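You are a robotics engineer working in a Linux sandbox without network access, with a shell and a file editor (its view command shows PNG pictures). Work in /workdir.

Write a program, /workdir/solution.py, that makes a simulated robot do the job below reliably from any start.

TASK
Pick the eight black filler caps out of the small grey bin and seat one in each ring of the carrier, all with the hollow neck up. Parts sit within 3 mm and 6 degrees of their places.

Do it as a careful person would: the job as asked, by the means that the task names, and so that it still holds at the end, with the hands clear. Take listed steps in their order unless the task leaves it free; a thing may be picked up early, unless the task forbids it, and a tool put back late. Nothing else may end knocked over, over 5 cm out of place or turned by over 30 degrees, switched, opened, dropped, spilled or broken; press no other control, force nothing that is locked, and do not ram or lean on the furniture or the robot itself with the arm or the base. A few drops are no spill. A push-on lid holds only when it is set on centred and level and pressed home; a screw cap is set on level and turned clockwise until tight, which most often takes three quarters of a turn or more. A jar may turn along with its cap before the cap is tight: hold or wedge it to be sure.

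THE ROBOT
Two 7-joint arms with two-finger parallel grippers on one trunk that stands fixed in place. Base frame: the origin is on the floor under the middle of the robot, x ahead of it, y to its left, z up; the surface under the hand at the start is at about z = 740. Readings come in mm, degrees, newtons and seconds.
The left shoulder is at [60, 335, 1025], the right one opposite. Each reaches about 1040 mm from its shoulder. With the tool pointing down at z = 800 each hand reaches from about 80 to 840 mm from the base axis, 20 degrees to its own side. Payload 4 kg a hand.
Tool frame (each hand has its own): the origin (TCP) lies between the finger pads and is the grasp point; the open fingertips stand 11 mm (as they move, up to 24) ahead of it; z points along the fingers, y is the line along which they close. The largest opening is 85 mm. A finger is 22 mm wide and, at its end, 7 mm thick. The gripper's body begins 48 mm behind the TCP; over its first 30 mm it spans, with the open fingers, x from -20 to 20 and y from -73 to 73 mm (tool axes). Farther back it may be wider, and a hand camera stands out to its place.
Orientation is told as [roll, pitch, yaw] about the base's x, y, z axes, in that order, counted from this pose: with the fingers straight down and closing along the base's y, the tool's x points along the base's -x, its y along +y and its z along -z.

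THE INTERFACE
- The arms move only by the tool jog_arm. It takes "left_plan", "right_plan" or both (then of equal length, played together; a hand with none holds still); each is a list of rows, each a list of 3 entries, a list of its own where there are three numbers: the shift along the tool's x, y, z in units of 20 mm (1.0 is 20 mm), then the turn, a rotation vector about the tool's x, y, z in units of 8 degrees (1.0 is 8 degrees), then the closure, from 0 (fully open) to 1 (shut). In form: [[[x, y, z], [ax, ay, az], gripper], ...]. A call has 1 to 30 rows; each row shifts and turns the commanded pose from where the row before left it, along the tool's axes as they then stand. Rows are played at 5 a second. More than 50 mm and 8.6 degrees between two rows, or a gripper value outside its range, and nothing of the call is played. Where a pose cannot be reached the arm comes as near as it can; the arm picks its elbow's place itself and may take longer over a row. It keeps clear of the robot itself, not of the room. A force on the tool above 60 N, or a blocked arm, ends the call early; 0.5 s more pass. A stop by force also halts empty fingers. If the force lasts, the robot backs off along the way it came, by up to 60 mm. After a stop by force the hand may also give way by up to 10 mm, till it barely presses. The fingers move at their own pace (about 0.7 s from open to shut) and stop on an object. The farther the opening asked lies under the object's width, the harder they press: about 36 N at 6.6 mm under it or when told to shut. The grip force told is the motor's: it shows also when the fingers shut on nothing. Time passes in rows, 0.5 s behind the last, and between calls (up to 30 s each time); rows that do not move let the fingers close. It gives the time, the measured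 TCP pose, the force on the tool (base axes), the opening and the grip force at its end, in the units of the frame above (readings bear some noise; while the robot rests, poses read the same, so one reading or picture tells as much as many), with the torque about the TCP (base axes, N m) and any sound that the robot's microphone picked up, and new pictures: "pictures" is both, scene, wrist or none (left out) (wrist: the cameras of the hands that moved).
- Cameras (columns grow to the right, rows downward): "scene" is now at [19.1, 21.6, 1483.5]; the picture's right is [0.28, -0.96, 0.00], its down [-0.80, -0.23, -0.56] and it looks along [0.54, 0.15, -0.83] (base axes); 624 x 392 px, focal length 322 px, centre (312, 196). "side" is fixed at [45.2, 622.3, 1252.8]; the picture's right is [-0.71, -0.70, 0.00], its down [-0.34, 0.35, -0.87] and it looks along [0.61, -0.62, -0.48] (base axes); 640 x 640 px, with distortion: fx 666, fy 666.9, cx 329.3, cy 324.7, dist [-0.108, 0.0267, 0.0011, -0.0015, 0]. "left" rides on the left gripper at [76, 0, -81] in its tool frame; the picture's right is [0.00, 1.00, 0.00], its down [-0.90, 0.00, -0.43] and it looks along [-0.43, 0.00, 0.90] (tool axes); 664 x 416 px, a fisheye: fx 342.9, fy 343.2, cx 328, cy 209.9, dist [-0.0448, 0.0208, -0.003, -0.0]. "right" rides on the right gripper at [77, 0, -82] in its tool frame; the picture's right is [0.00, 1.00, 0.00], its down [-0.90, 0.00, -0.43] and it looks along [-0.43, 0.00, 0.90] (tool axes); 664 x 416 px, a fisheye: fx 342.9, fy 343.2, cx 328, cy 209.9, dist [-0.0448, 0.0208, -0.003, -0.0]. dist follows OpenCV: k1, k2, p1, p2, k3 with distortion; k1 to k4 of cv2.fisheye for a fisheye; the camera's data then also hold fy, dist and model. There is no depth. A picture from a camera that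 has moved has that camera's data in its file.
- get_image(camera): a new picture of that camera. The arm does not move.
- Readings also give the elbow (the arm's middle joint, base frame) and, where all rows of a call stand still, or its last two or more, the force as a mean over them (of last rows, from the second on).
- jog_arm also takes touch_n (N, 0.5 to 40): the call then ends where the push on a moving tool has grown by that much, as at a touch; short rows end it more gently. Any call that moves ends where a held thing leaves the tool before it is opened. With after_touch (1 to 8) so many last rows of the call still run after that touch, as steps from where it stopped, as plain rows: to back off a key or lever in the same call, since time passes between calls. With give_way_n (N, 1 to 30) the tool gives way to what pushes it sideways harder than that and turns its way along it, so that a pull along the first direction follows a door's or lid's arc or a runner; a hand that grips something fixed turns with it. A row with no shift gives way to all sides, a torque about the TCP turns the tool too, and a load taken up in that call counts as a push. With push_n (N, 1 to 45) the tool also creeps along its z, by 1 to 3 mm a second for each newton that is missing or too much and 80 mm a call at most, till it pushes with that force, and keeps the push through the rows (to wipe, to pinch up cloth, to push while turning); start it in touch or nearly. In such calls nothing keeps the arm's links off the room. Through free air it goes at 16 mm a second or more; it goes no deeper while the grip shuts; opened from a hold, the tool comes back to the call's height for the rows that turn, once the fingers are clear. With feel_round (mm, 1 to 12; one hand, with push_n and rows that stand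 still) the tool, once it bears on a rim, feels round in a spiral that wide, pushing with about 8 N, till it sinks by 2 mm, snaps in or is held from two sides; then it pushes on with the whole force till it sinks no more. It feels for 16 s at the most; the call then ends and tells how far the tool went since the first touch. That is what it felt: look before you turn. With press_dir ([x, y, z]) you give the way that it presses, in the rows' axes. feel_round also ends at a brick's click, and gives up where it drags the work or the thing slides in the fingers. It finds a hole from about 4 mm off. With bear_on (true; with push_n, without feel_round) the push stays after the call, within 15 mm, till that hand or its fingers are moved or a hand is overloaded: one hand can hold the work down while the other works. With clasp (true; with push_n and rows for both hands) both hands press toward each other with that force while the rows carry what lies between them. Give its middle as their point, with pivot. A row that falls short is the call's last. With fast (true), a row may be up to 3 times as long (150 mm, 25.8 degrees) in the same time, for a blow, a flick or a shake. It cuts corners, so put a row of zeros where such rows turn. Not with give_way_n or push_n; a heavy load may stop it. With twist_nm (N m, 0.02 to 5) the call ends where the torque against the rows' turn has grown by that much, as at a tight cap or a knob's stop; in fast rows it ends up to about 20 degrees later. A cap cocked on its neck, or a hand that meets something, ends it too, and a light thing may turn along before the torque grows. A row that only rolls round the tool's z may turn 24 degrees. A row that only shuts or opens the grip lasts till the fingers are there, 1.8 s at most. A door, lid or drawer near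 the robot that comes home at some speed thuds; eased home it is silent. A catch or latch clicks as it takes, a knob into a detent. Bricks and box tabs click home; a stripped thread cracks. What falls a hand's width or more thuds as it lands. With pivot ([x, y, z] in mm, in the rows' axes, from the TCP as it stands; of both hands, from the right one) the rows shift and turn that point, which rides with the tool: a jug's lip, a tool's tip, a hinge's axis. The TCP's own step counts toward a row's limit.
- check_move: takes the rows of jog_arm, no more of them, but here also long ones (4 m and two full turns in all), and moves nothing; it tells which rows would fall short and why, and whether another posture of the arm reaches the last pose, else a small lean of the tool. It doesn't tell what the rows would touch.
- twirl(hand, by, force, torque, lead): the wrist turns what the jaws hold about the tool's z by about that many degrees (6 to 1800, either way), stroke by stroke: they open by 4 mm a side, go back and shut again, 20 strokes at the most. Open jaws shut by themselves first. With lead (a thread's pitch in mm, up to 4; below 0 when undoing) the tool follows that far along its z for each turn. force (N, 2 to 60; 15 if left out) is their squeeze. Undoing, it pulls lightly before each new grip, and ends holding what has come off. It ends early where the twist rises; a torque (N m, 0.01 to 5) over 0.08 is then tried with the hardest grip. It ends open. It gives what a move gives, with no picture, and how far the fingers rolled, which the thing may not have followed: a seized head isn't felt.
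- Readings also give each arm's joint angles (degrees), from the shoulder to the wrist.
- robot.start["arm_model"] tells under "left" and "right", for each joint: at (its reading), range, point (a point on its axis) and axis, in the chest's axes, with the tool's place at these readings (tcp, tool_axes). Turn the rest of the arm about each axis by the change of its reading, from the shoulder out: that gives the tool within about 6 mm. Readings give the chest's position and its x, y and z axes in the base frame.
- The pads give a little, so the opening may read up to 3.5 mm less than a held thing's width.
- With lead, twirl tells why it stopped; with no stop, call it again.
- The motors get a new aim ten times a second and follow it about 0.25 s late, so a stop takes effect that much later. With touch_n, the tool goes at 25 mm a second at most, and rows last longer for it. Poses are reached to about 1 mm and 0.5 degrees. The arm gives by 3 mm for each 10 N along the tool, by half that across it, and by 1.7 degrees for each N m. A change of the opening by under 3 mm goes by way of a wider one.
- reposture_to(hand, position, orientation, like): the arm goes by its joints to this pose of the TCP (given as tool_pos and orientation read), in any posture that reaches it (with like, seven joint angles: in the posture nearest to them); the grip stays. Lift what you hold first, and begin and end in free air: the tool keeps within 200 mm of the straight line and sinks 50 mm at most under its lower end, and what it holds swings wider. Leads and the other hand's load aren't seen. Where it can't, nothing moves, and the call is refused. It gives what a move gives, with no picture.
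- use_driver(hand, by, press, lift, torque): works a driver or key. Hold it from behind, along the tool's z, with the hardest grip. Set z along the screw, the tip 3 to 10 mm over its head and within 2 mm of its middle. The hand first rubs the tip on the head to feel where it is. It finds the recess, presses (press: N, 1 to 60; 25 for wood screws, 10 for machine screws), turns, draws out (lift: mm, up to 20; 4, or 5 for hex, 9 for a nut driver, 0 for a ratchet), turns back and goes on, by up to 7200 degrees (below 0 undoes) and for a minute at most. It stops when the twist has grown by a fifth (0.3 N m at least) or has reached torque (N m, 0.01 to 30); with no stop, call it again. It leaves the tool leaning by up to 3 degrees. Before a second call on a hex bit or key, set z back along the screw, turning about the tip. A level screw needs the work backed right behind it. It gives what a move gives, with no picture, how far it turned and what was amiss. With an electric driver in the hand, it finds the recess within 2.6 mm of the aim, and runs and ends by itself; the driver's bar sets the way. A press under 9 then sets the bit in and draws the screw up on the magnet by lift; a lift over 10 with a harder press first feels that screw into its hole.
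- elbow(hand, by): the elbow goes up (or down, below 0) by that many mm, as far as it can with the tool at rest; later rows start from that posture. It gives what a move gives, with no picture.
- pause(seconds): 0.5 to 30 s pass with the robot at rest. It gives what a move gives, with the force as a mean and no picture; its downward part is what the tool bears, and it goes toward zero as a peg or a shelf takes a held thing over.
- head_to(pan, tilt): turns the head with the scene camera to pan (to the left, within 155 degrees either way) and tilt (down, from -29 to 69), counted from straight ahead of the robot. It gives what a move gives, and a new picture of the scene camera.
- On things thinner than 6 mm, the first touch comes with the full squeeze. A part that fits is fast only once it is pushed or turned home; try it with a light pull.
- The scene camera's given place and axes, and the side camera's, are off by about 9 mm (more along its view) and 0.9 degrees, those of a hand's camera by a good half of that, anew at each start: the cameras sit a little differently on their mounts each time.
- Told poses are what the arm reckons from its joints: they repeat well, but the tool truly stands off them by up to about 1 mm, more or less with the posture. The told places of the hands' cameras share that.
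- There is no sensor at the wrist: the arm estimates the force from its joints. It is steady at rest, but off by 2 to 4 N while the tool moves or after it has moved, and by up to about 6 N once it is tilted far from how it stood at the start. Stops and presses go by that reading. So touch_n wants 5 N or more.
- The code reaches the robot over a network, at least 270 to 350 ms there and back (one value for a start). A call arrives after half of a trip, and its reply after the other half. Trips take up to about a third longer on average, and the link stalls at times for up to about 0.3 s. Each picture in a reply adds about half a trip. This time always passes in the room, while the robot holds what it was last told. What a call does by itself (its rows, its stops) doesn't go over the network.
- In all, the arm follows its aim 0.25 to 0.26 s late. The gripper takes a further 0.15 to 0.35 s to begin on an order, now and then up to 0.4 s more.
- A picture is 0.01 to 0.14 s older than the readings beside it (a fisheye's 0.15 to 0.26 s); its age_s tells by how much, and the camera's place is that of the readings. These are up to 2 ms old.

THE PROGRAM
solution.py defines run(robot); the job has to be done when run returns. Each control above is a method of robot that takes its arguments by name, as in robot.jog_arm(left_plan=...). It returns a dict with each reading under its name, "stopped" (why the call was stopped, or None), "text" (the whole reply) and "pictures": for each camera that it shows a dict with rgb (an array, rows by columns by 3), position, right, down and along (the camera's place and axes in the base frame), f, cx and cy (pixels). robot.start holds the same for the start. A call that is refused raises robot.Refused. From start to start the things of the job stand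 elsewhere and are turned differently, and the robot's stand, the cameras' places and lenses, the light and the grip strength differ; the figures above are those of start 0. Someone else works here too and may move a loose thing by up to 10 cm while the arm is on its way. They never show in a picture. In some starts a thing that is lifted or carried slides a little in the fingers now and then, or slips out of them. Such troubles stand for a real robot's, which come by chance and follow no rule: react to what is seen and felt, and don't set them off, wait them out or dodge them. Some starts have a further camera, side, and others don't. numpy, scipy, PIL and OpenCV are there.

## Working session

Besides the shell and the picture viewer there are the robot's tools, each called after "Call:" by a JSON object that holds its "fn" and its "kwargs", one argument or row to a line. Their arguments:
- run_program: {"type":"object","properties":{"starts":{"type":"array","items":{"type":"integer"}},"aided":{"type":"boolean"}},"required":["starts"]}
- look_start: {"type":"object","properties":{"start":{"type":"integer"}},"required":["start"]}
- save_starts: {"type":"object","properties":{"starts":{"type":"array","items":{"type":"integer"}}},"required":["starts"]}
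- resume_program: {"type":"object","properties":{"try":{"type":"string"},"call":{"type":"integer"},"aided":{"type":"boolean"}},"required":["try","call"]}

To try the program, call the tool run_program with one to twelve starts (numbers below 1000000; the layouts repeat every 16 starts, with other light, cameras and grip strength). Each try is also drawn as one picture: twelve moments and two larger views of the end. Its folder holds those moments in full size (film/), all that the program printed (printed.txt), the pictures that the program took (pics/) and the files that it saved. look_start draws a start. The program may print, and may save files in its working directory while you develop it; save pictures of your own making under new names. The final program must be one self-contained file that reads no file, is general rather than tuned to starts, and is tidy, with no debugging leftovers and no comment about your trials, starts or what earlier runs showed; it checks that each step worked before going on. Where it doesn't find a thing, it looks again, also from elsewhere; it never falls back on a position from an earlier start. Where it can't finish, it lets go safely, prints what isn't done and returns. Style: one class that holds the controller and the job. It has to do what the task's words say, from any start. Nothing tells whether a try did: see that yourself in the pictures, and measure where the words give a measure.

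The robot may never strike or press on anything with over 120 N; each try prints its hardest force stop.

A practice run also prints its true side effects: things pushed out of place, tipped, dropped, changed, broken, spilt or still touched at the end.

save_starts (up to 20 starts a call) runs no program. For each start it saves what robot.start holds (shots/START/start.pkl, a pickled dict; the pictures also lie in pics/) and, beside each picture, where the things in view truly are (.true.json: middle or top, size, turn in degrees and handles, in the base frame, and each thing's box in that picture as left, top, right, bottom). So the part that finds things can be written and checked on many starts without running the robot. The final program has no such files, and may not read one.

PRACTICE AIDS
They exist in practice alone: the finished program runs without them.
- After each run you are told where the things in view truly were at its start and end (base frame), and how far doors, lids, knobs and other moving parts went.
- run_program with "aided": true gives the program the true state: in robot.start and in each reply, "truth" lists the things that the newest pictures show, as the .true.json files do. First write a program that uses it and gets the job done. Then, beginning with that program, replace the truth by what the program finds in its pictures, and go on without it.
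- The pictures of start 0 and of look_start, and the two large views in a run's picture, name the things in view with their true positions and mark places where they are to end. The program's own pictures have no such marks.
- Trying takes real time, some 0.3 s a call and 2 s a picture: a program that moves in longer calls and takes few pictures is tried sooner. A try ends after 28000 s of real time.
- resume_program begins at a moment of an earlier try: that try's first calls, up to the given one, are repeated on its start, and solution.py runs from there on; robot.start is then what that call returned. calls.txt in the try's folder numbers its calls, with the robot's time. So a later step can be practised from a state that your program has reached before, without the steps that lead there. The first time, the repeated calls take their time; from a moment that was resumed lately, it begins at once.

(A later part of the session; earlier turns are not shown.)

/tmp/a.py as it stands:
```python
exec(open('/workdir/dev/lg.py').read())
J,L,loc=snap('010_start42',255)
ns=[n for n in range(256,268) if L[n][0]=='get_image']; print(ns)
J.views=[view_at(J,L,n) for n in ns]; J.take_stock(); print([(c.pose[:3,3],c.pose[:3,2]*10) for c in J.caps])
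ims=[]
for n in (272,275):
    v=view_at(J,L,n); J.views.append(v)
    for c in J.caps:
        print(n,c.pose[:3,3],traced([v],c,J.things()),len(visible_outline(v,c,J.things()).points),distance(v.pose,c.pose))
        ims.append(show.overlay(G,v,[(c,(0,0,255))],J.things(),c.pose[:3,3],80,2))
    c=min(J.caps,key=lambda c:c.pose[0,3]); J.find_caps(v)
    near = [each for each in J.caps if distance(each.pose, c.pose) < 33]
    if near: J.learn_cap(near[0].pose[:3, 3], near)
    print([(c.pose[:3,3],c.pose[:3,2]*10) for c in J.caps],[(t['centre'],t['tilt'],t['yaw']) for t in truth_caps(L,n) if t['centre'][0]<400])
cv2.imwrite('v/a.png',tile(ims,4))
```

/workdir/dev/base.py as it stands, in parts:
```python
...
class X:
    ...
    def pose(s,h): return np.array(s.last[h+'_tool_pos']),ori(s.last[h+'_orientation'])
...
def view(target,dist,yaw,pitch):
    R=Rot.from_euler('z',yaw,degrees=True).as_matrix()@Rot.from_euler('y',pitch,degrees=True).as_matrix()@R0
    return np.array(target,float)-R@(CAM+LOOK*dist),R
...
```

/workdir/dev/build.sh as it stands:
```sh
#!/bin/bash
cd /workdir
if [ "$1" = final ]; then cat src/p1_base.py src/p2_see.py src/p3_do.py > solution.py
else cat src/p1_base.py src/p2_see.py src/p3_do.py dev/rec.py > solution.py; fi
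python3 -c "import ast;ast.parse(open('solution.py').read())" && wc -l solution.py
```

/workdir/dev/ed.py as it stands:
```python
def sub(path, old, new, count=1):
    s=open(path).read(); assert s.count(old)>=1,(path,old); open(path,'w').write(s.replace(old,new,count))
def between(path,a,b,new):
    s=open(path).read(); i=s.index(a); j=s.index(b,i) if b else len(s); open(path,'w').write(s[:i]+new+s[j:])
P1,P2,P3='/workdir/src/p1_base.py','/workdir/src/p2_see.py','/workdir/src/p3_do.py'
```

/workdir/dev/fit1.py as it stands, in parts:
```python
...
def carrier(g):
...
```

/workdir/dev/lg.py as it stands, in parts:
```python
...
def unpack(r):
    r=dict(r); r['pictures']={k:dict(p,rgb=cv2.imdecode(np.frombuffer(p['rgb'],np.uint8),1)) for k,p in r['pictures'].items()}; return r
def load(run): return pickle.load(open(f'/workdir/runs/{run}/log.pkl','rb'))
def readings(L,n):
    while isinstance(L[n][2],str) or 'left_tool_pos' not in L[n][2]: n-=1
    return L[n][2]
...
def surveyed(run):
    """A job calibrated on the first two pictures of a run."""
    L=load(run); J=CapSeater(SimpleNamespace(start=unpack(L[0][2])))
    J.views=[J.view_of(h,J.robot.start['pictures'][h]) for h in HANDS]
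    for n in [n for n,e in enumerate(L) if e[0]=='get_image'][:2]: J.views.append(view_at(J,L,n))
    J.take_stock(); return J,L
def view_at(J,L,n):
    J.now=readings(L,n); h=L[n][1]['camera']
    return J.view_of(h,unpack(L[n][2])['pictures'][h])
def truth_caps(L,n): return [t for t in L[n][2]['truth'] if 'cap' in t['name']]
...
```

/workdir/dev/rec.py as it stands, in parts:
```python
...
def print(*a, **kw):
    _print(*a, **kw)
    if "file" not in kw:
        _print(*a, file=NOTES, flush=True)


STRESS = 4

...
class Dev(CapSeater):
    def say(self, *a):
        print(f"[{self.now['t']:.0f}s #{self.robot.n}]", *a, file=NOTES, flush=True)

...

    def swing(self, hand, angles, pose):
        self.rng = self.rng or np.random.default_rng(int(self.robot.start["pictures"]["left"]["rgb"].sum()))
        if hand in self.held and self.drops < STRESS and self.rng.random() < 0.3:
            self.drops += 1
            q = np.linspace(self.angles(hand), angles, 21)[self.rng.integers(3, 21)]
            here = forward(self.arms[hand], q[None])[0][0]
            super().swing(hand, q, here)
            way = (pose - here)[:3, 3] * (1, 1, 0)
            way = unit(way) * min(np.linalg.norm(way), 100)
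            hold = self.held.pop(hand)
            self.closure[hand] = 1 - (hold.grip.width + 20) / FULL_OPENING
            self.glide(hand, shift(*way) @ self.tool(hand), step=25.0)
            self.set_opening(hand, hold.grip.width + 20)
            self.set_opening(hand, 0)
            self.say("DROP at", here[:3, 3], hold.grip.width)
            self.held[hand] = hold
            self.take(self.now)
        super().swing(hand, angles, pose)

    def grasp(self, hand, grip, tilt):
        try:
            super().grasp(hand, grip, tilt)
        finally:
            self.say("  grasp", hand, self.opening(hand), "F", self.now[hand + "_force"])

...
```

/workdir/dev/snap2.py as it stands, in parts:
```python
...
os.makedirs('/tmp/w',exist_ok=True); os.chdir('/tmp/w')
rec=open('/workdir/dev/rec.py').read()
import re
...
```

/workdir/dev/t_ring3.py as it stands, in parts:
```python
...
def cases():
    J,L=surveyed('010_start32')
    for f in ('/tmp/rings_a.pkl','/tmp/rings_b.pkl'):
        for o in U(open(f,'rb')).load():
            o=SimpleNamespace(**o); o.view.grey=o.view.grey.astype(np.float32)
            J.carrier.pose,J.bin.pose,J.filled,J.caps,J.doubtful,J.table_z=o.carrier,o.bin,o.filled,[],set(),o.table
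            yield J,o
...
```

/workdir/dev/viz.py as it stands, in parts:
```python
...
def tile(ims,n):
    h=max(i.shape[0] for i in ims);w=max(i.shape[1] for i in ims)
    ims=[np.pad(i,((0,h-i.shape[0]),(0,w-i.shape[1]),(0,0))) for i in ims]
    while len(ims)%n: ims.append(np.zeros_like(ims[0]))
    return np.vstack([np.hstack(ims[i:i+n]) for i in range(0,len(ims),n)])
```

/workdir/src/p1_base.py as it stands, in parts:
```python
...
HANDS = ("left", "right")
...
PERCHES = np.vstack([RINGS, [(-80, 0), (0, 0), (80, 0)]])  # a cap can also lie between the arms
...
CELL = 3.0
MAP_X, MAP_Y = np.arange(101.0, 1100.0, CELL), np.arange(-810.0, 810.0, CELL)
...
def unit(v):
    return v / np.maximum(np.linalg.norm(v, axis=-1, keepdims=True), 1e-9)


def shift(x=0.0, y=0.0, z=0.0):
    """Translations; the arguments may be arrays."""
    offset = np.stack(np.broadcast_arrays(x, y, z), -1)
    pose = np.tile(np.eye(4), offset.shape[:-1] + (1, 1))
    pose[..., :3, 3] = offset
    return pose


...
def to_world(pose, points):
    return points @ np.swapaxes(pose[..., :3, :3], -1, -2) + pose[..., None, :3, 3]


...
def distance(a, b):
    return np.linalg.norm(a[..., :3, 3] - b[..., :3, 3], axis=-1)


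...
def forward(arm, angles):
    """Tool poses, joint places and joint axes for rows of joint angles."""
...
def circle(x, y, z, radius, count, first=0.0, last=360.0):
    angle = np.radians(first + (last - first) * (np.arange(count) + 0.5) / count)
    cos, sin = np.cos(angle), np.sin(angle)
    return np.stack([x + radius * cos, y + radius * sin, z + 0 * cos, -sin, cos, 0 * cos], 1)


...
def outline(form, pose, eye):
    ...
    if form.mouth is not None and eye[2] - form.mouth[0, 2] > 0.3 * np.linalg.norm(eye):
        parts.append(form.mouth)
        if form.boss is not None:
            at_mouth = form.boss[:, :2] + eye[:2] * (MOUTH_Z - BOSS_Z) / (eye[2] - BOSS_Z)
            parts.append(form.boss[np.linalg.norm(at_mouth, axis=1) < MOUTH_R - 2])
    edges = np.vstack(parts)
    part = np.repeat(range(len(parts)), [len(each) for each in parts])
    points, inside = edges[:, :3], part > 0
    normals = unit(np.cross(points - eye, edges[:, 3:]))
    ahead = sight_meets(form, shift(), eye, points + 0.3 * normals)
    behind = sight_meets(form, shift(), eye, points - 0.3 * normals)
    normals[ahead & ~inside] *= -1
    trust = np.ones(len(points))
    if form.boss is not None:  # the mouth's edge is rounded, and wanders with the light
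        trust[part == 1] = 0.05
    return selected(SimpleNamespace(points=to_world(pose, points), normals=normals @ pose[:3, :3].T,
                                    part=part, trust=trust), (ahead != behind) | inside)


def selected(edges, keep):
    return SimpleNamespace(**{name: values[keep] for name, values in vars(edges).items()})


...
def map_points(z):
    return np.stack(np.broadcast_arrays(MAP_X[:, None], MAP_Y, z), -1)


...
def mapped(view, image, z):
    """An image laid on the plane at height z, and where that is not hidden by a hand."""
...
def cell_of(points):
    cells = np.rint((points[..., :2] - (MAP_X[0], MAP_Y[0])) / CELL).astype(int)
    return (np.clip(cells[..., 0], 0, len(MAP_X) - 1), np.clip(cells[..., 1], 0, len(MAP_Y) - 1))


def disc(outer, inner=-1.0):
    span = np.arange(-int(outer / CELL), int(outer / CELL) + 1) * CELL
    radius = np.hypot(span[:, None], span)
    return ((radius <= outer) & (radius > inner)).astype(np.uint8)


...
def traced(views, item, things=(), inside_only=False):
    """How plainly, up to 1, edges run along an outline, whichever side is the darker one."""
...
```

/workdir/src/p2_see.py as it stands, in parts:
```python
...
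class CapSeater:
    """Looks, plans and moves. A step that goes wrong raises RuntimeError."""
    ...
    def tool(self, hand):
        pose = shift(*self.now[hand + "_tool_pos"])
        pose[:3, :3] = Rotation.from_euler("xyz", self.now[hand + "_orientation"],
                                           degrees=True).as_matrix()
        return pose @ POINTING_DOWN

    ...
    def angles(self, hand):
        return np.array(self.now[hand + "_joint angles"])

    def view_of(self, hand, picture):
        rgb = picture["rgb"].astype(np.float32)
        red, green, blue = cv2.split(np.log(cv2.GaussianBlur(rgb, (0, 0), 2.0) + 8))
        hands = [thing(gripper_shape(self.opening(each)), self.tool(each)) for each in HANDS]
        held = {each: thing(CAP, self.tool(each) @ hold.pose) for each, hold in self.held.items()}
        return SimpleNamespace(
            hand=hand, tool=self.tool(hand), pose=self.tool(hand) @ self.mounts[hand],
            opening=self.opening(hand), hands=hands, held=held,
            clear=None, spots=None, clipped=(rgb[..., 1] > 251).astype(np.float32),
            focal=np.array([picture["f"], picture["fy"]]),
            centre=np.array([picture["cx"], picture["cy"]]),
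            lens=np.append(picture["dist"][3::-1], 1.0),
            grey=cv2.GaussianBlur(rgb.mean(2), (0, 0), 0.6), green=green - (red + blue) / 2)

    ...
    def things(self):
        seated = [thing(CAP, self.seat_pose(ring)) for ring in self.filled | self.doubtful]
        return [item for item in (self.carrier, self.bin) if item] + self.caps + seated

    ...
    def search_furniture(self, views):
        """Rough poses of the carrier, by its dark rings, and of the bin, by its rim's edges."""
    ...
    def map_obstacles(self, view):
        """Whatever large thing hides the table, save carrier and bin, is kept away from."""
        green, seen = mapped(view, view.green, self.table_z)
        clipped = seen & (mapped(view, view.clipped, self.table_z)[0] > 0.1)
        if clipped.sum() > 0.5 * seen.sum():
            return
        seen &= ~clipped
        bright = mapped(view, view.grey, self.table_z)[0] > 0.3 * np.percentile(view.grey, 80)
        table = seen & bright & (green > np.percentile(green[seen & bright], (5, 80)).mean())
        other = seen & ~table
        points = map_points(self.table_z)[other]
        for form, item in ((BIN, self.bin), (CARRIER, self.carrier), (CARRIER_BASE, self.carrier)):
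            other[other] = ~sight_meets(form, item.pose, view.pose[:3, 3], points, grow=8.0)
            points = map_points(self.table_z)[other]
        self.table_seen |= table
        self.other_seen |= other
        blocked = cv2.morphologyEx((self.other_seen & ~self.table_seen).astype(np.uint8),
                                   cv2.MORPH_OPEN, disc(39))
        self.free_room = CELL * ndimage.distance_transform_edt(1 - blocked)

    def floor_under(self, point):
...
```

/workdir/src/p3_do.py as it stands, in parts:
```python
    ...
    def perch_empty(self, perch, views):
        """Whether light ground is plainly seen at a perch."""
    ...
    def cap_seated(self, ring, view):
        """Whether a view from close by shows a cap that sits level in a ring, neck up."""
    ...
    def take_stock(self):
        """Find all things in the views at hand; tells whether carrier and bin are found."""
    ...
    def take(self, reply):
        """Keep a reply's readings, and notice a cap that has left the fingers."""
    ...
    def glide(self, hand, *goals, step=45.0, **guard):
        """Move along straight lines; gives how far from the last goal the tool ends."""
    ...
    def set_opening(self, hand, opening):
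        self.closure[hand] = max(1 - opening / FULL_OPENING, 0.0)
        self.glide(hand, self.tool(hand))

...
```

View /workdir/v/a.png

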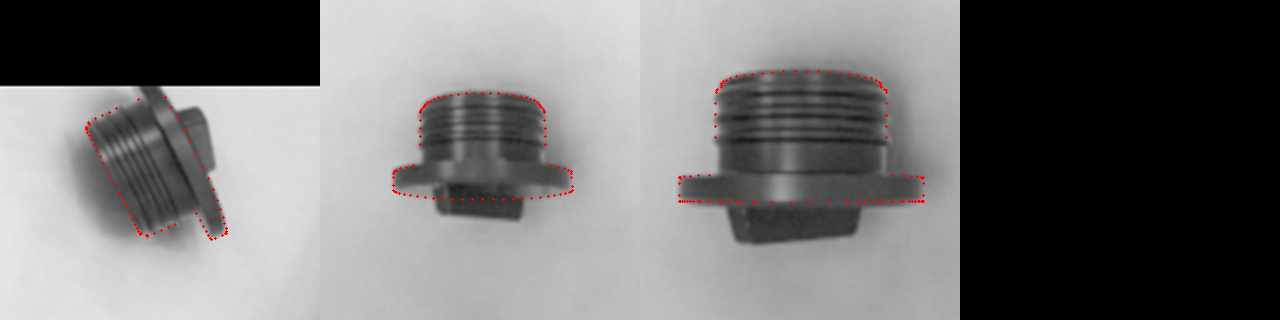

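```bash
cd /workdir && cat > /tmp/e.py <<'E'
exec(open('/workdir/dev/ed.py').read())
sub(P1,"""    normals = unit(np.cross(points - eye, edges[:, 3:]))
""","""    normals = np.cross(unit(points - eye), edges[:, 3:])
    normals, crosswise = unit(normals), np.linalg.norm(normals, axis=1) > 0.45
""")
sub(P1,"""    return selected(SimpleNamespace(points=to_world(pose, points), normals=normals @ pose[:3, :3].T,
                                    part=part, trust=trust), (ahead != behind) | inside)""",
"""    edges = SimpleNamespace(points=to_world(pose, points), normals=normals @ pose[:3, :3].T,
                            part=part, trust=trust)
    return selected(edges, crosswise & ((ahead != behind) | inside))""")
E
python3 /tmp/e.py; python3 /tmp/a.py
cat > dev/t_furn.py <<'E'
exec(open('/workdir/dev/lg.py').read())
# furniture search on first lookouts, with and without the start pictures, under extra gain
def gained(p,g): return dict(p,rgb=np.clip(p['rgb'].astype(np.float32)*g,0,255).astype(np.uint8))
for run in sys.argv[1:]:
    L=load(run); S=unpack(L[0][2]); ns=[n for n,e in enumerate(L) if e[0]=='get_image'][:2]
    T=L[0][2]['truth']+L[ns[0]][2]['truth']+L[ns[1]][2]['truth']
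    tb=[t for t in T if 'bin' in t['name']][0]; tc=[t for t in T if 'carrier' in t['name']][0]; caps={tuple(t['centre']):t for t in T if 'cap' in t['name']}
    out=[]
    for level in ({},{'left':290},{'right':290},{'left':275,'right':275}):
        g={h:level[h]/np.percentile(S['pictures'][h]['rgb'].mean(2),80) if h in level else 1 for h in HANDS}
        J=CapSeater(SimpleNamespace(start=S)); J.views=[J.view_of(h,gained(S['pictures'][h],g[h])) for h in HANDS]
        for n in ns:
            J.now=readings(L,n); h=L[n][1]['camera']; J.views.append(J.view_of(h,gained(unpack(L[n][2])['pictures'][h],g[h])))
        ok=J.take_stock()
        if not ok: out.append('FAIL'); continue
        p=J.search_furniture(J.views[2:])
        good=sum(min(np.linalg.norm(np.array(k)-c.pose[:3,3]) for k in caps)<4 for c in J.caps)
        card=J.free_room[cell_of(np.array([[tb['centre'][0]+215,y] for y in (-100,0,100)]))].max()
        fake=(J.free_room[cell_of(map_points(0))]==0)[(MAP_X>300)&(MAP_X<tb['centre'][0]+160)][:,(MAP_Y>tb['centre'][1]-440)&(MAP_Y<700)].sum()
        out.append('b%.1f/%.0f c%.1f/%.0f tr%.2f caps%d+%d dbt%s card%.0f fake%d'%(np.linalg.norm(J.bin.pose[:2,3]-tb['centre'][:2]),distance(p[1],J.bin.pose),np.linalg.norm(J.carrier.pose[:2,3]-tc['centre'][:2]),distance(p[0],J.carrier.pose),traced(J.views,J.bin,J.things()),good,len(J.caps)-good,''.join('%x'%d for d in J.doubtful),card,fake))
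    print(run[4:],' | '.join(out),flush=True)
E
(python3 dev/t_furn.py $(cd runs; ls -d 009*) > /tmp/s1.txt 2>&1 &); python3 dev/t_furn.py $(cd runs; ls -d 008* 010*); sleep 15; cat /tmp/s1.txt
```

```text
[258, 261, 264, 267]
[(array([ 377.7, -109.5,  763.4]), array([-4.3, -8.1, -3.9])), (array([ 332.6, -256.2,  763.3]), array([-5.7,  7.2, -3.9]))]
272 [ 377.7 -109.5  763.4] 0.5075732 43 217.30977722601523
272 [ 332.6 -256.2  763.3] 0.6355906 52 206.38981005827623
[(array([ 377.7, -109.5,  763.4]), array([-4.3, -8.1, -3.9])), (array([ 332.4, -256.1,  763.2]), array([-5.7,  7.2, -4. ]))] [([377.0, -109.0, 763.0], 67, -164.0), ([332.0, -256.0, 763.0], 67, -5.0)]
275 [ 377.7 -109.5  763.4] 0.7066932 29 165.99976493541678
275 [ 332.4 -256.1  763.2] 0.6944502 66 150.98635181174203
[(array([ 377.7, -109.5,  763.4]), array([-4.3, -8.1, -3.9])), (array([ 332.6, -256.2,  763.3]), array([-5.7,  7.2, -3.9]))] [([377.0, -109.0, 763.0], 67, -164.0), ([332.0, -256.0, 763.0], 67, -5.0)]
start0 b0.5/2 c0.2/2 tr0.77 caps8+0 dbt card0 fake0 | b0.5/2 c0.3/2 tr0.77 caps8+0 dbt card83 fake0 | b0.4/2 c0.1/2 tr0.77 caps8+0 dbt card714 fake0 | b0.4/2 c0.2/2 tr0.78 caps8+0 dbt cardinf fake0
start1 b0.3/2 c0.8/2 tr0.76 caps8+0 dbt card13 fake0 | b0.3/2 c0.8/2 tr0.76 caps8+0 dbt card72 fake0 | b0.1/2 c0.7/2 tr0.75 caps8+0 dbt card186 fake0 | b0.2/2 c0.8/2 tr0.76 caps8+0 dbt cardinf fake0
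start6 b1.0/2 c0.3/2 tr0.80 caps8+0 dbt card0 fake0 | b1.1/2 c0.3/2 tr0.80 caps8+0 dbt card0 fake0 | b1.0/2 c0.3/2 tr0.81 caps8+0 dbt card0 fake0 | b1.0/2 c0.3/2 tr0.81 caps8+0 dbt card94 fake0
start9 b0.3/2 c0.0/1 tr0.74 caps8+0 dbt card0 fake821 | b0.4/2 c0.4/1 tr0.74 caps8+0 dbt card0 fake0 | b0.1/2 c0.1/3 tr0.73 caps8+0 dbt card3 fake815 | b0.4/2 c0.3/1 tr0.74 caps8+0 dbt cardinf fake0
start32 b2.3/1 c0.9/2 tr0.69 caps8+0 dbt card178 fake0 | b2.4/2 c1.0/2 tr0.59 caps8+0 dbt card178 fake0 | b2.3/1 c0.9/2 tr0.69 caps8+0 dbt cardinf fake0 | b2.4/1 c1.0/2 tr0.64 caps8+0 dbt cardinf fake0
start33 b1.0/1 c0.9/1 tr0.69 caps8+0 dbt card16 fake0 | b1.0/1 c0.9/2 tr0.70 caps8+0 dbt card16 fake0 | b1.1/1 c0.9/1 tr0.69 caps8+0 dbt card8 fake0 | b1.1/1 c0.9/1 tr0.70 caps8+0 dbt card113 fake0
start40 b1.1/2 c0.8/2 tr0.79 caps8+0 dbt card0 fake0 | b1.0/2 c0.8/2 tr0.79 caps8+0 dbt card39 fake0 | b1.1/2 c0.8/2 tr0.79 caps8+0 dbt card60 fake0 | b1.0/2 c0.8/2 tr0.80 caps8+0 dbt cardinf fake0
start42 b0.6/1 c0.5/2 tr0.80 caps8+0 dbt card24 fake0 | b0.6/2 c0.5/2 tr0.80 caps8+0 dbt card27 fake0 | b0.7/1 c0.5/2 tr0.78 caps8+0 dbt card0 fake0 | b0.6/1 c0.5/2 tr0.80 caps8+0 dbt cardinf fake0
start43 b0.7/2 c0.6/1 tr0.79 caps8+0 dbt card0 fake0 | b0.7/2 c0.7/1 tr0.79 caps8+0 dbt card0 fake0 | b0.7/2 c0.5/1 tr0.78 caps7+0 dbt card0 fake0 | b0.7/2 c0.6/1 tr0.79 caps8+0 dbt cardinf fake0
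start45 b1.7/1 c0.2/4 tr0.71 caps8+0 dbt card117 fake0 | b1.7/1 c0.2/4 tr0.71 caps8+0 dbt card186 fake0 | b1.7/1 c0.2/4 tr0.68 caps8+0 dbt card117 fake0 | b1.7/1 c0.2/4 tr0.70 caps8+0 dbt card165 fake0
start46 b0.3/2 c0.3/3 tr0.72 caps8+0 dbt card0 fake875 | b0.3/2 c0.5/3 tr0.73 caps8+0 dbt card0 fake0 | b0.3/1 c0.3/3 tr0.72 caps8+0 dbt card0 fake875 | b0.3/2 c0.4/3 tr0.73 caps8+0 dbt cardinf fake0
start47 b0.1/2 c0.3/3 tr0.77 caps8+0 dbt card0 fake0 | b0.1/1 c0.3/3 tr0.77 caps8+0 dbt card0 fake0 | b0.1/2 c0.3/3 tr0.77 caps8+0 dbt card0 fake0 | b0.1/2 c0.3/3 tr0.78 caps8+0 dbt cardinf fake0
start16 b1.7/1 c1.0/3 tr0.73 caps8+0 dbt card0 fake0 | b1.8/1 c1.1/3 tr0.73 caps8+0 dbt card0 fake0 | b1.7/1 c1.0/3 tr0.73 caps8+0 dbt card76 fake0 | b1.7/1 c1.1/3 tr0.73 caps8+0 dbt card280 fake0
start18 b0.6/1 c1.4/4 tr0.79 caps8+0 dbt card50 fake0 | b0.5/1 c1.5/4 tr0.78 caps8+0 dbt card90 fake0 | b0.5/1 c1.4/4 tr0.77 caps8+0 dbt card18 fake0 | b0.5/1 c1.4/4 tr0.78 caps8+0 dbt cardinf fake0
start20 b0.5/1 c0.8/2 tr0.77 caps8+0 dbt card101 fake0 | b0.5/1 c0.9/2 tr0.75 caps8+0 dbt card178 fake0 | b0.6/1 c0.8/2 tr0.76 caps8+0 dbt card94 fake0 | b0.5/1 c0.9/2 tr0.76 caps8+0 dbt cardinf fake0
start21 b0.4/1 c0.7/1 tr0.72 caps8+0 dbt card0 fake0 | b0.5/1 c0.5/1 tr0.72 caps8+0 dbt card0 fake0 | b0.4/1 c0.7/1 tr0.72 caps8+0 dbt card0 fake0 | b0.4/1 c0.6/1 tr0.73 caps8+0 dbt card11 fake0
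start22 b0.6/2 c1.1/2 tr0.77 caps8+0 dbt card0 fake0 | b0.6/2 c1.1/2 tr0.77 caps8+0 dbt card0 fake0 | b0.6/2 c1.1/2 tr0.77 caps8+0 dbt card0 fake0 | b0.6/2 c1.1/2 tr0.78 caps8+0 dbt card30 fake0
start23 b0.5/2 c0.4/4 tr0.73 caps7+0 dbt card111 fake0 | b0.5/2 c0.3/4 tr0.73 caps7+0 dbt card283 fake0 | b0.6/2 c0.4/4 tr0.72 caps7+0 dbt card114 fake0 | b0.6/2 c0.4/4 tr0.73 caps7+0 dbt card1204 fake0
start24 b0.5/2 c1.0/4 tr0.81 caps8+0 dbt card36 fake0 | b0.5/2 c1.0/4 tr0.81 caps8+0 dbt card61 fake0 | b0.5/2 c1.0/4 tr0.81 caps8+0 dbt card39 fake0 | b0.5/2 c1.0/4 tr0.81 caps8+0 dbt card176 fake0
start25 b0.4/2 c0.6/2 tr0.73 caps8+0 dbt card0 fake1122 | b0.3/2 c0.6/2 tr0.74 caps8+0 dbt card0 fake0 | b0.4/3 c0.6/2 tr0.74 caps7+0 dbt card0 fake1119 | b0.4/3 c0.6/2 tr0.74 caps8+0 dbt cardinf fake0
start27 b0.2/2 c0.1/1 tr0.73 caps8+0 dbt card0 fake0 | b0.2/2 c0.1/1 tr0.74 caps8+0 dbt card0 fake0 | b0.3/2 c0.1/1 tr0.73 caps8+0 dbt card0 fake0 | b0.2/2 c0.1/1 tr0.74 caps8+0 dbt card17 fake0
start28 b0.6/2 c0.8/2 tr0.82 caps8+0 dbt card0 fake1063 | b0.6/2 c0.8/2 tr0.82 caps8+0 dbt card0 fake0 | b0.7/2 c0.8/2 tr0.82 caps7+1 dbt card0 fake1061 | b0.7/2 c0.9/2 tr0.82 caps7+1 dbt cardinf fake0
start29 b0.7/2 c0.4/4 tr0.76 caps8+0 dbt card28 fake0 | b0.7/2 c0.4/4 tr0.75 caps8+0 dbt card81 fake0 | b0.9/2 c0.4/4 tr0.75 caps8+0 dbt card210 fake0 | b0.8/2 c0.4/4 tr0.76 caps8+0 dbt cardinf fake0
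```

```bash
cd /workdir && cat > dev/t_map.py <<'E'
exec(open('/workdir/dev/lg.py').read())
ims=[]
for run in sys.argv[1:]:
    J,L=surveyed(run)
    row=[]
    for v in J.views[2:]:
        g,seen=mapped(v,v.green,J.table_z); lo,hi=np.percentile(g[seen],(5,80))
        row.append(cv2.cvtColor((np.clip((g-lo+.03)/.2,0,1)*255*seen).astype(np.uint8),cv2.COLOR_GRAY2BGR)[::-1,::-1][:230,50:490].copy())
        cv2.putText(row[-1],f'{run} {lo:.3f} {hi:.3f}',(3,220),0,.5,(0,255,255),1)
    im=np.dstack([J.table_seen*90,J.other_seen*90,(J.free_room==0)*255]).astype(np.uint8)
    ims+=row+[im[::-1,::-1][:230,50:490]]
cv2.imwrite('v/a.png',tile(ims,3))
E
python3 dev/t_map.py 010_start45 009_start20 009_start23 009_start18 010_start32
```

```text
(no output)
```

View /workdir/v/a.png

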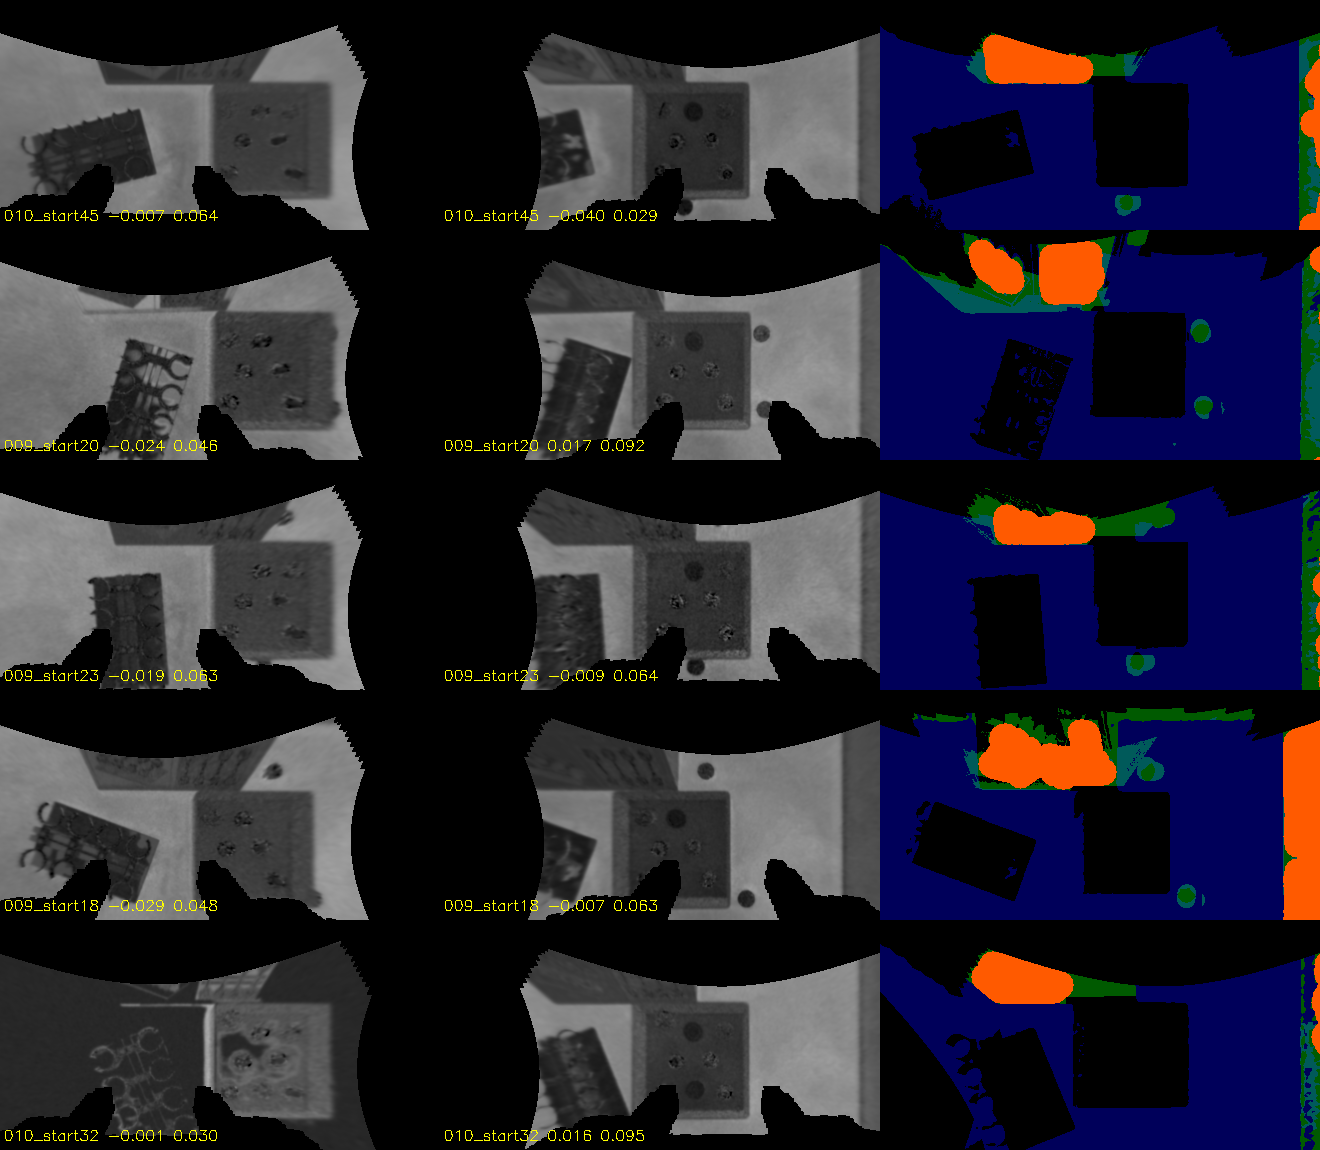

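```bash
cd /workdir && cat > /tmp/e.py <<'E'
exec(open('/workdir/dev/ed.py').read())
sub(P2,"clipped=(rgb[..., 1] > 251)","clipped=(rgb.max(2) > 248)")
sub(P2,"""        blocked = cv2.morphologyEx((self.other_seen & ~self.table_seen).astype(np.uint8),
                                   cv2.MORPH_OPEN, disc(39))
        self.free_room = CELL * ndimage.distance_transform_edt(1 - blocked)
""","""        hidden, bar = self.other_seen & ~self.table_seen, np.ones((45, 5))
        blocked = ndimage.binary_opening(hidden, bar) | ndimage.binary_opening(hidden, bar.T)
        if blocked.any():
            self.free_room = CELL * ndimage.distance_transform_edt(~blocked)
""")
sub(P2,"if clipped.sum() > 0.5 * seen.sum():","if clipped.sum() > 0.6 * seen.sum():")
E
python3 /tmp/e.py; cat > dev/t_map2.py <<'E'
exec(open('/workdir/dev/lg.py').read())
ims=[]
for run in sys.argv[2:]:
    J,L=surveyed(run)
    im=np.dstack([J.table_seen*90,J.other_seen*90,(J.free_room==0)*255]).astype(np.uint8)
    for c in J.caps: i,j=cell_of(c.pose[:3,3]); cv2.circle(im,(int(j),int(i)),9,(255,255,255),1)
    im=cv2.resize(im[::-1,::-1],None,fx=.6,fy=.6,interpolation=cv2.INTER_AREA); cv2.putText(im,run,(3,190),0,.5,(0,255,255),1); ims.append(im)
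cv2.imwrite(sys.argv[1],tile(ims,4))
E
(python3 dev/t_map2.py /tmp/m1.png $(cd runs; ls -d 009*) &); python3 dev/t_map2.py /tmp/m2.png $(cd runs; ls -d 008* 010*); sleep 8; python3 -c "
import cv2,numpy as np
cv2.imwrite('/workdir/v/a.png',np.vstack([cv2.imread('/tmp/m1.png'),cv2.imread('/tmp/m2.png')]))"
```

```text
(no output)
```

View /workdir/v/a.png

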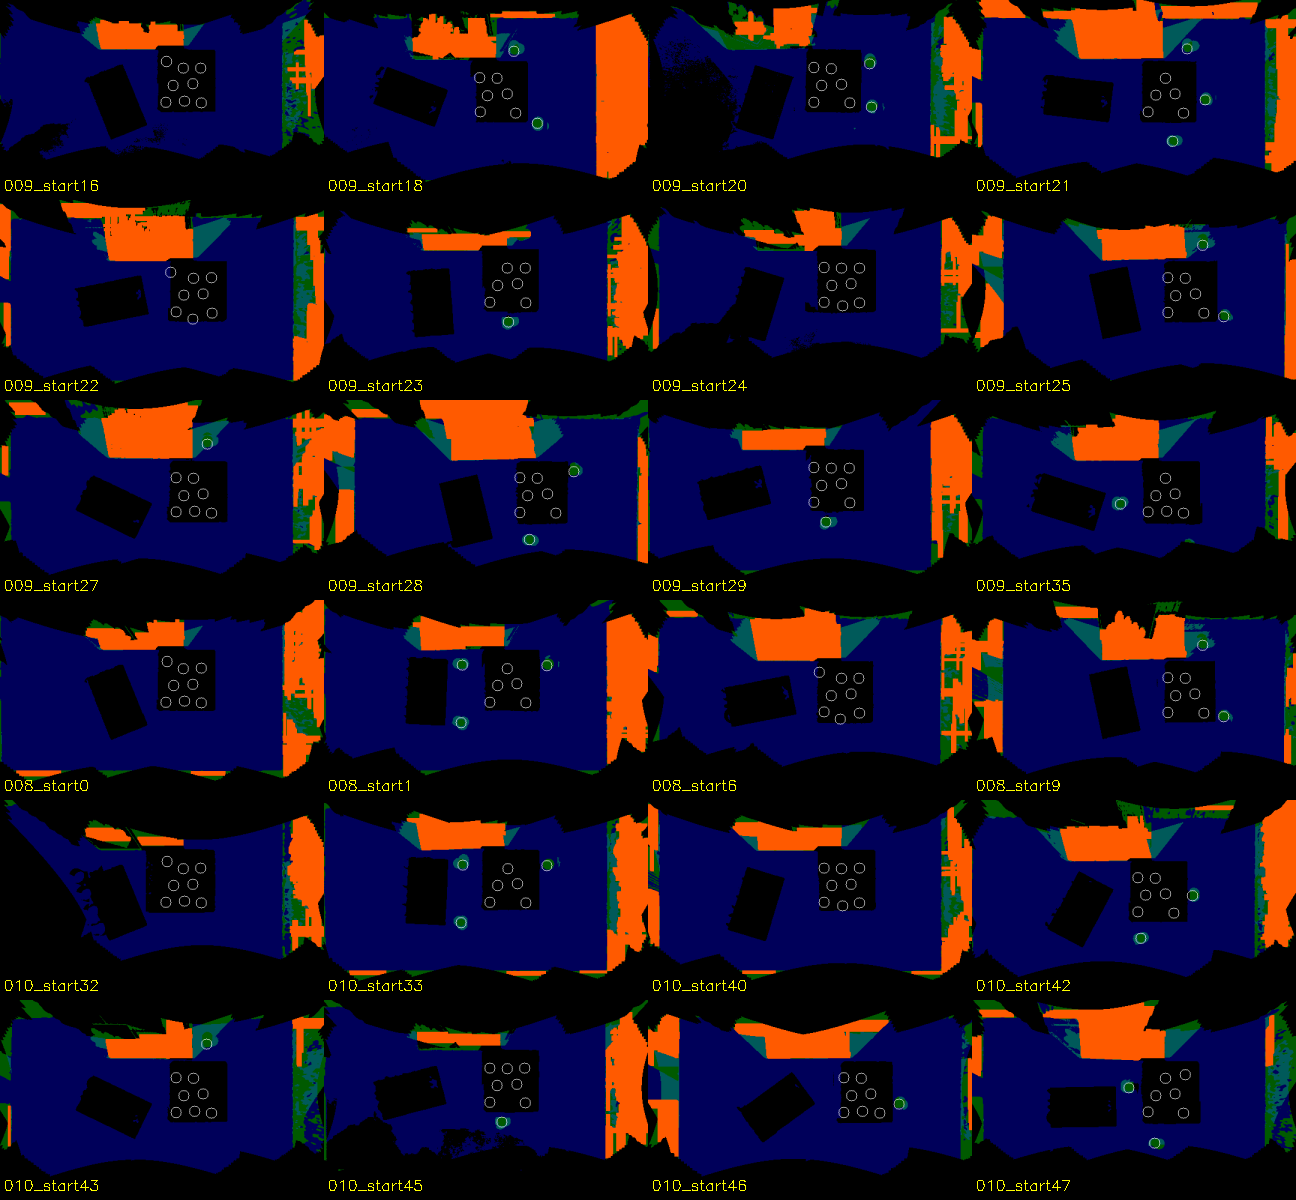

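```bash
cd /workdir && cat > /tmp/a.py <<'E'
exec(open('/workdir/dev/lg.py').read())
J,L=surveyed('009_start23'); ns=[n for n,e in enumerate(L) if e[0]=='get_image']; print(ns[:8]); print(open('runs/009_start23/notes.txt').read()[:500])
ims=[]
for k in (2,4):
    J.views+=[view_at(J,L,n) for n in ns[k:k+2]]; print([v.tool[:3,3] for v in J.views[-2:]]); J.take_stock(); print(len(J.caps),[c.pose[:3,3] for c in J.caps])
    im=np.dstack([J.table_seen*90,J.other_seen*90,(J.free_room==0)*255]).astype(np.uint8)
    for t in truth_caps(L,ns[1]): i,j=cell_of(np.array(t['centre'])); cv2.circle(im,(int(j),int(i)),9,(255,255,255),1)
    ims.append(im[::-1,::-1])
cv2.imwrite('v/a.png',tile(ims,2))
E
python3 /tmp/a.py
```

```text
[3, 6, 9, 12, 17, 20, 26, 29]
[51s #12] survey: filled [] doubtful [] table 739.1 carrier [585.1 264.1 739.1] bin [ 671.9 -110.3  739.1] caps [(678, -158, 761, 18), (671, -59, 761, 18), (587, -21, 761, 18), (583, -200, 761, 18), (757, -198, 761, 179), (488, -113, 756, 179), (910, -175, 756, 179), (756, -109, 761, 18)]
[51s #12] plan right 38.2 tilt -10 cost 0.8 [ 678.5 -158.2  761.3]
[74s #17]   look_at err [-0.8 -1.2 -0.4] tilt 162/162 3 views; caps 8
[74s #17] plan right 38.2 tilt -10 cost 0.3 [ 678.2 -158.2  761.6]
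[81s #
[array([ 519.8,  260.2, 1018.3]), array([ 520.2, -259.7, 1018.6])]
8 [array([671.4, -60. , 760.8]), array([587.6, -22.1, 760.8]), array([ 678.9, -158.4,  760.7]), array([ 583.7, -200.7,  761. ]), array([ 758.5, -198.9,  760.8]), array([ 488.3, -113.6,  755.7]), array([ 756.7, -109.3,  760.5]), array([ 909.4, -175.3,  756.6])]
[array([ 679.5, -166.6,  883.9]), array([ 679.2, -166.8,  836.7])]
8 [array([671.4, -60. , 760.8]), array([587.6, -22.1, 760.8]), array([ 678.9, -158.4,  760.7]), array([ 583.7, -200.7,  761. ]), array([ 758.5, -198.9,  760.8]), array([ 488.3, -113.6,  755.7]), array([ 756.7, -109.3,  760.5]), array([ 909.4, -175.3,  756.6])]
```

View /workdir/v/a.png

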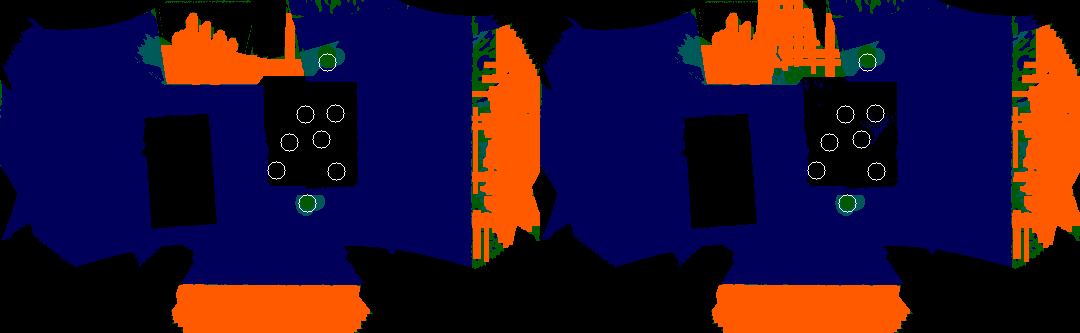

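```bash
cd /workdir && cat > /tmp/a.py <<'E'
exec(open('/workdir/dev/lg.py').read())
R=[]
for s in list(range(16))+list(range(100,160)):
    S=pickle.load(open(f'shots/{s}/start.pkl','rb')); J=CapSeater(SimpleNamespace(start=S))
    for h in HANDS:
        v=J.view_of(h,S['pictures'][h]); g,seen=mapped(v,v.green,740); cl=mapped(v,v.clipped,740)[0]>.1
        b=mapped(v,v.grey,740)[0]>.3*np.percentile(v.grey,80); lo,hi=np.percentile(g[seen&b&~cl],(5,80)); R.append((round(float(hi-lo),3),s,h[0],round(float((seen&cl).sum()/seen.sum()),2)))
R.sort(); print(R[:12],R[-5:]); print(sorted(R,key=lambda r:-r[3])[:10])
J,L=surveyed('009_start23')
for n in (17,20,26,29):
        v=view_at(J,L,n); g,seen=mapped(v,v.green,740); cl=mapped(v,v.clipped,740)[0]>.1
        b=mapped(v,v.grey,740)[0]>.3*np.percentile(v.grey,80); print(n,np.percentile(g[seen&b&~cl],(5,80))*100)
E
python3 /tmp/a.py
```

```text
[(0.034, 120, 'l', 0.74), (0.045, 116, 'l', 0.63), (0.054, 149, 'l', 0.04), (0.055, 144, 'r', 0.0), (0.056, 106, 'l', 0.03), (0.057, 106, 'r', 0.01), (0.06, 123, 'l', 0.49), (0.06, 146, 'l', 0.06), (0.061, 149, 'r', 0.2), (0.062, 118, 'r', 0.01), (0.063, 2, 'l', 0.09), (0.063, 142, 'r', 0.01)] [(0.08, 159, 'r', 0.01), (0.081, 9, 'l', 0.05), (0.081, 111, 'r', 0.0), (0.082, 102, 'r', 0.0), (0.084, 136, 'l', 0.0)]
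[(0.034, 120, 'l', 0.74), (0.045, 116, 'l', 0.63), (0.075, 2, 'r', 0.5), (0.06, 123, 'l', 0.49), (0.064, 144, 'l', 0.46), (0.073, 15, 'r', 0.37), (0.067, 118, 'l', 0.22), (0.061, 149, 'r', 0.2), (0.065, 123, 'r', 0.19), (0.073, 11, 'r', 0.15)]
17 [-0.5  6.1]
20 [-0.4  2.6]
26 [-1.   6.1]
29 [-1.   6.1]
```

```bash
cd /workdir && cat > /tmp/e.py <<'E'
exec(open('/workdir/dev/ed.py').read())
between(P2,"        clipped = seen & (mapped(view, view.clipped","        points = map_points(self.table_z)[other]",'''        seen &= mapped(view, view.clipped, self.table_z)[0] < 0.1
        bright = mapped(view, view.grey, self.table_z)[0] > 0.3 * np.percentile(view.grey, 80)
        neutral, greenest = np.percentile(np.append(green[seen & bright], 0), (5, 80))
        if greenest - neutral < 0.047:  # washed out, or with hardly any table in sight
            return
        table = seen & bright & (green > (neutral + greenest) / 2)
        other = seen & ~table
''')
R='/workdir/dev/rec.py'
between(R,"    def swing(self, hand","    def grasp(",'''    def drop(self, hand, here):
        hold = self.held.pop(hand)
        self.set_opening(hand, hold.grip.width + 20)
        self.set_opening(hand, 0)
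        self.say("DROP at", here[:3, 3], hold.grip.width)
        self.held[hand] = hold
        self.take(self.now)

    def swing(self, hand, angles, pose):
        self.rng = self.rng or np.random.default_rng(int(self.robot.start["pictures"]["left"]["rgb"].sum()))
        near = self.carrier and distance(pose, self.carrier.pose) < 260
        if hand in self.held and self.held[hand].usable and self.drops < STRESS and self.rng.random() < (0.6 if near else 0.1):
            self.drops += 1
            if near:
                super().swing(hand, angles, pose)
                here = shift(*self.rng.normal(0, 13, 2), -self.rng.uniform(0, 30)) @ pose
                self.glide(hand, here)
                return self.drop(hand, here)
            q = np.linspace(self.angles(hand), angles, 21)[self.rng.integers(3, 21)]
            here = forward(self.arms[hand], q[None])[0][0]
            super().swing(hand, q, here)
            return self.drop(hand, here)
        super().swing(hand, angles, pose)

''')
sub(R,"STRESS = 4","STRESS = 3")
E
python3 /tmp/e.py; (python3 dev/t_ring3.py | sed -n '1,3p;32,36p' &) ; python3 dev/t_furn.py 010_start32 009_start20 009_start28; sleep 10; cat dev/t_close.py; dev/build.sh; rm -rf src_011; cp -r src src_011; cp dev/rec.py src_011/
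```

```text
start32 b2.3/1 c0.9/2 tr0.69 caps8+0 dbt card0 fake0 | b2.4/2 c1.0/2 tr0.59 caps8+0 dbt card0 fake0 | b2.3/1 c0.9/2 tr0.69 caps8+0 dbt cardinf fake0 | b2.4/1 c1.0/2 tr0.64 caps8+0 dbt cardinf fake0
start20 b0.5/1 c0.8/2 tr0.77 caps8+0 dbt card98 fake0 | b0.5/1 c0.9/2 tr0.75 caps8+0 dbt card96 fake0 | b0.6/1 c0.8/2 tr0.76 caps8+0 dbt card85 fake0 | b0.5/1 c0.9/2 tr0.76 caps8+0 dbt card710 fake0
start28 b0.6/2 c0.8/2 tr0.82 caps8+0 dbt card0 fake1052 | b0.6/2 c0.8/2 tr0.82 caps8+0 dbt card31 fake1035 | b0.7/2 c0.8/2 tr0.82 caps7+1 dbt card0 fake1051 | b0.7/2 c0.9/2 tr0.82 caps7+1 dbt card42 fake1174
exec(open('/workdir/dev/lg.py').read())
import re,collections
conf=collections.Counter(); furn=[]
for run in sys.argv[1:]:
    J,L=surveyed(run); notes=open(f'runs/{run}/notes.txt').read(); prev=None
    for m in re.finditer(r'#(\d+)\]\s+look_at err',notes):
        n=int(m[1]); v=view_at(J,L,n); T=[t for t in truth_caps(L,n) if t['centre'][2]<790]
        if not T: continue
        t=min(T,key=lambda t:np.linalg.norm((np.array(t['centre'])-v.tool[:3,3]-60*v.tool[:3,2])[:2])); c=np.array(t['centre'],float)
        if np.linalg.norm((c-v.tool[:3,3]-60*v.tool[:3,2])[:2])>70: continue
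        others=[J.carrier,J.bin]+[thing(CAP,shift(*x['centre'])) for x in truth_caps(L,n) if x is not t]
        furn.append([(len(visible_outline(v,i,others).points),traced([v],i,others)) if distance(v.pose,i.pose)<380 else (0,0) for i in (J.carrier,J.bin)])
        vs=[prev[1],v] if prev and n-prev[0]<5 else [v]; prev=(n,v)
        if t['tilt']==0 and n%2: continue
        cap=J.identify(c+(3,-2,0),vs,others); got=cap and round(180-axis_angle(cap.pose,shift()))
        ok=cap is not None and abs(got-t['tilt'])<5
        conf[(t['tilt'],len(vs),ok)]+=1
        if not ok: print(run,n,len(vs),'truth',t['tilt'],'got',got)
print(sorted(conf.items()))
f=np.array(furn)
for k in (0,1):
    g=f[f[:,k,0]>=50,k]; print('furn',k,len(g),[(int(a),round(b,2)) for a,b in g[np.argsort(g[:,1])[:8]].tolist()])
1674 solution.pyTraceback (most recent call last):
  File "/workdir/dev/t_ring3.py", line 14, in <module>
    e=visible_outline(v,cap,others); lip=selected(e,e.inside&(e.trust<1)); boss=selected(e,e.inside&(e.trust==1))
                                                    ^^^^^^^^
AttributeError: 'types.SimpleNamespace' object has no attribute 'inside'
```

```bash
cd /workdir && cat > /tmp/a.py <<'E'
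exec(open('/workdir/dev/t_ring3.py').read().split("if __name__")[0])
import collections; c=collections.Counter()
for J,o in cases():
    good=o.tilt>=176 and np.linalg.norm(o.off)<4.5
    c[(good,bool(J.cap_seated(o.ring,o.view)),bool(J.perch_empty(o.ring,[o.view])),np.linalg.norm(o.off)>20)]+=1
    c[('spine',tuple(bool(J.perch_empty(p,[o.view])) for p in (8,9,10) if np.linalg.norm(PERCHES[p]-PERCHES[o.ring])<90))]+=1
print(c)
E
(python3 /tmp/a.py > /tmp/s1.txt &); python3 dev/t_close.py 009_start16 009_start20 009_start22 009_start24 009_start28 010_start32 010_start42; cat /tmp/s1.txt
```

```text
009_start16 32 1 truth 162 got None
009_start16 35 2 truth 162 got None
009_start16 168 2 truth 0 got None
009_start20 32 1 truth 162 got None
009_start20 35 2 truth 162 got None
009_start20 104 2 truth 162 got None
009_start20 160 1 truth 0 got None
009_start22 35 1 truth 162 got None
009_start22 38 2 truth 162 got None
009_start22 130 1 truth 0 got None
009_start22 196 1 truth 0 got None
009_start24 14 2 truth 162 got None
009_start28 11 1 truth 162 got None
009_start28 14 2 truth 162 got None
009_start28 55 1 truth 162 got None
009_start28 58 2 truth 162 got None
009_start28 120 1 truth 0 got None
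010_start42 32 1 truth 162 got None
010_start42 35 2 truth 162 got 179
010_start42 224 1 truth 0 got None
010_start42 272 1 truth 67 got None
[((0, 1, False), 5), ((0, 1, True), 4), ((0, 2, False), 1), ((0, 2, True), 4), ((67, 1, False), 1), ((67, 1, True), 2), ((67, 2, True), 2), ((162, 1, False), 6), ((162, 1, True), 28), ((162, 2, False), 8), ((162, 2, True), 26), ((180, 1, True), 2), ((180, 2, True), 2)]
furn 0 7 [(69, 0.72), (73, 0.84), (80, 0.85), (97, 0.86), (96, 0.88), (103, 0.94), (148, 0.96)]
furn 1 65 [(62, 0.71), (52, 0.8), (57, 0.81), (52, 0.82), (74, 0.82), (58, 0.83), (103, 0.84), (50, 0.84)]
Counter({(np.True_, True, False, np.False_): 171, ('spine', (True, True)): 144, (False, False, False, np.False_): 134, ('spine', (True,)): 104, ('spine', (False,)): 43, (np.False_, False, True, np.True_): 41, ('spine', (False, True)): 35, ('spine', (True, False)): 20})
```

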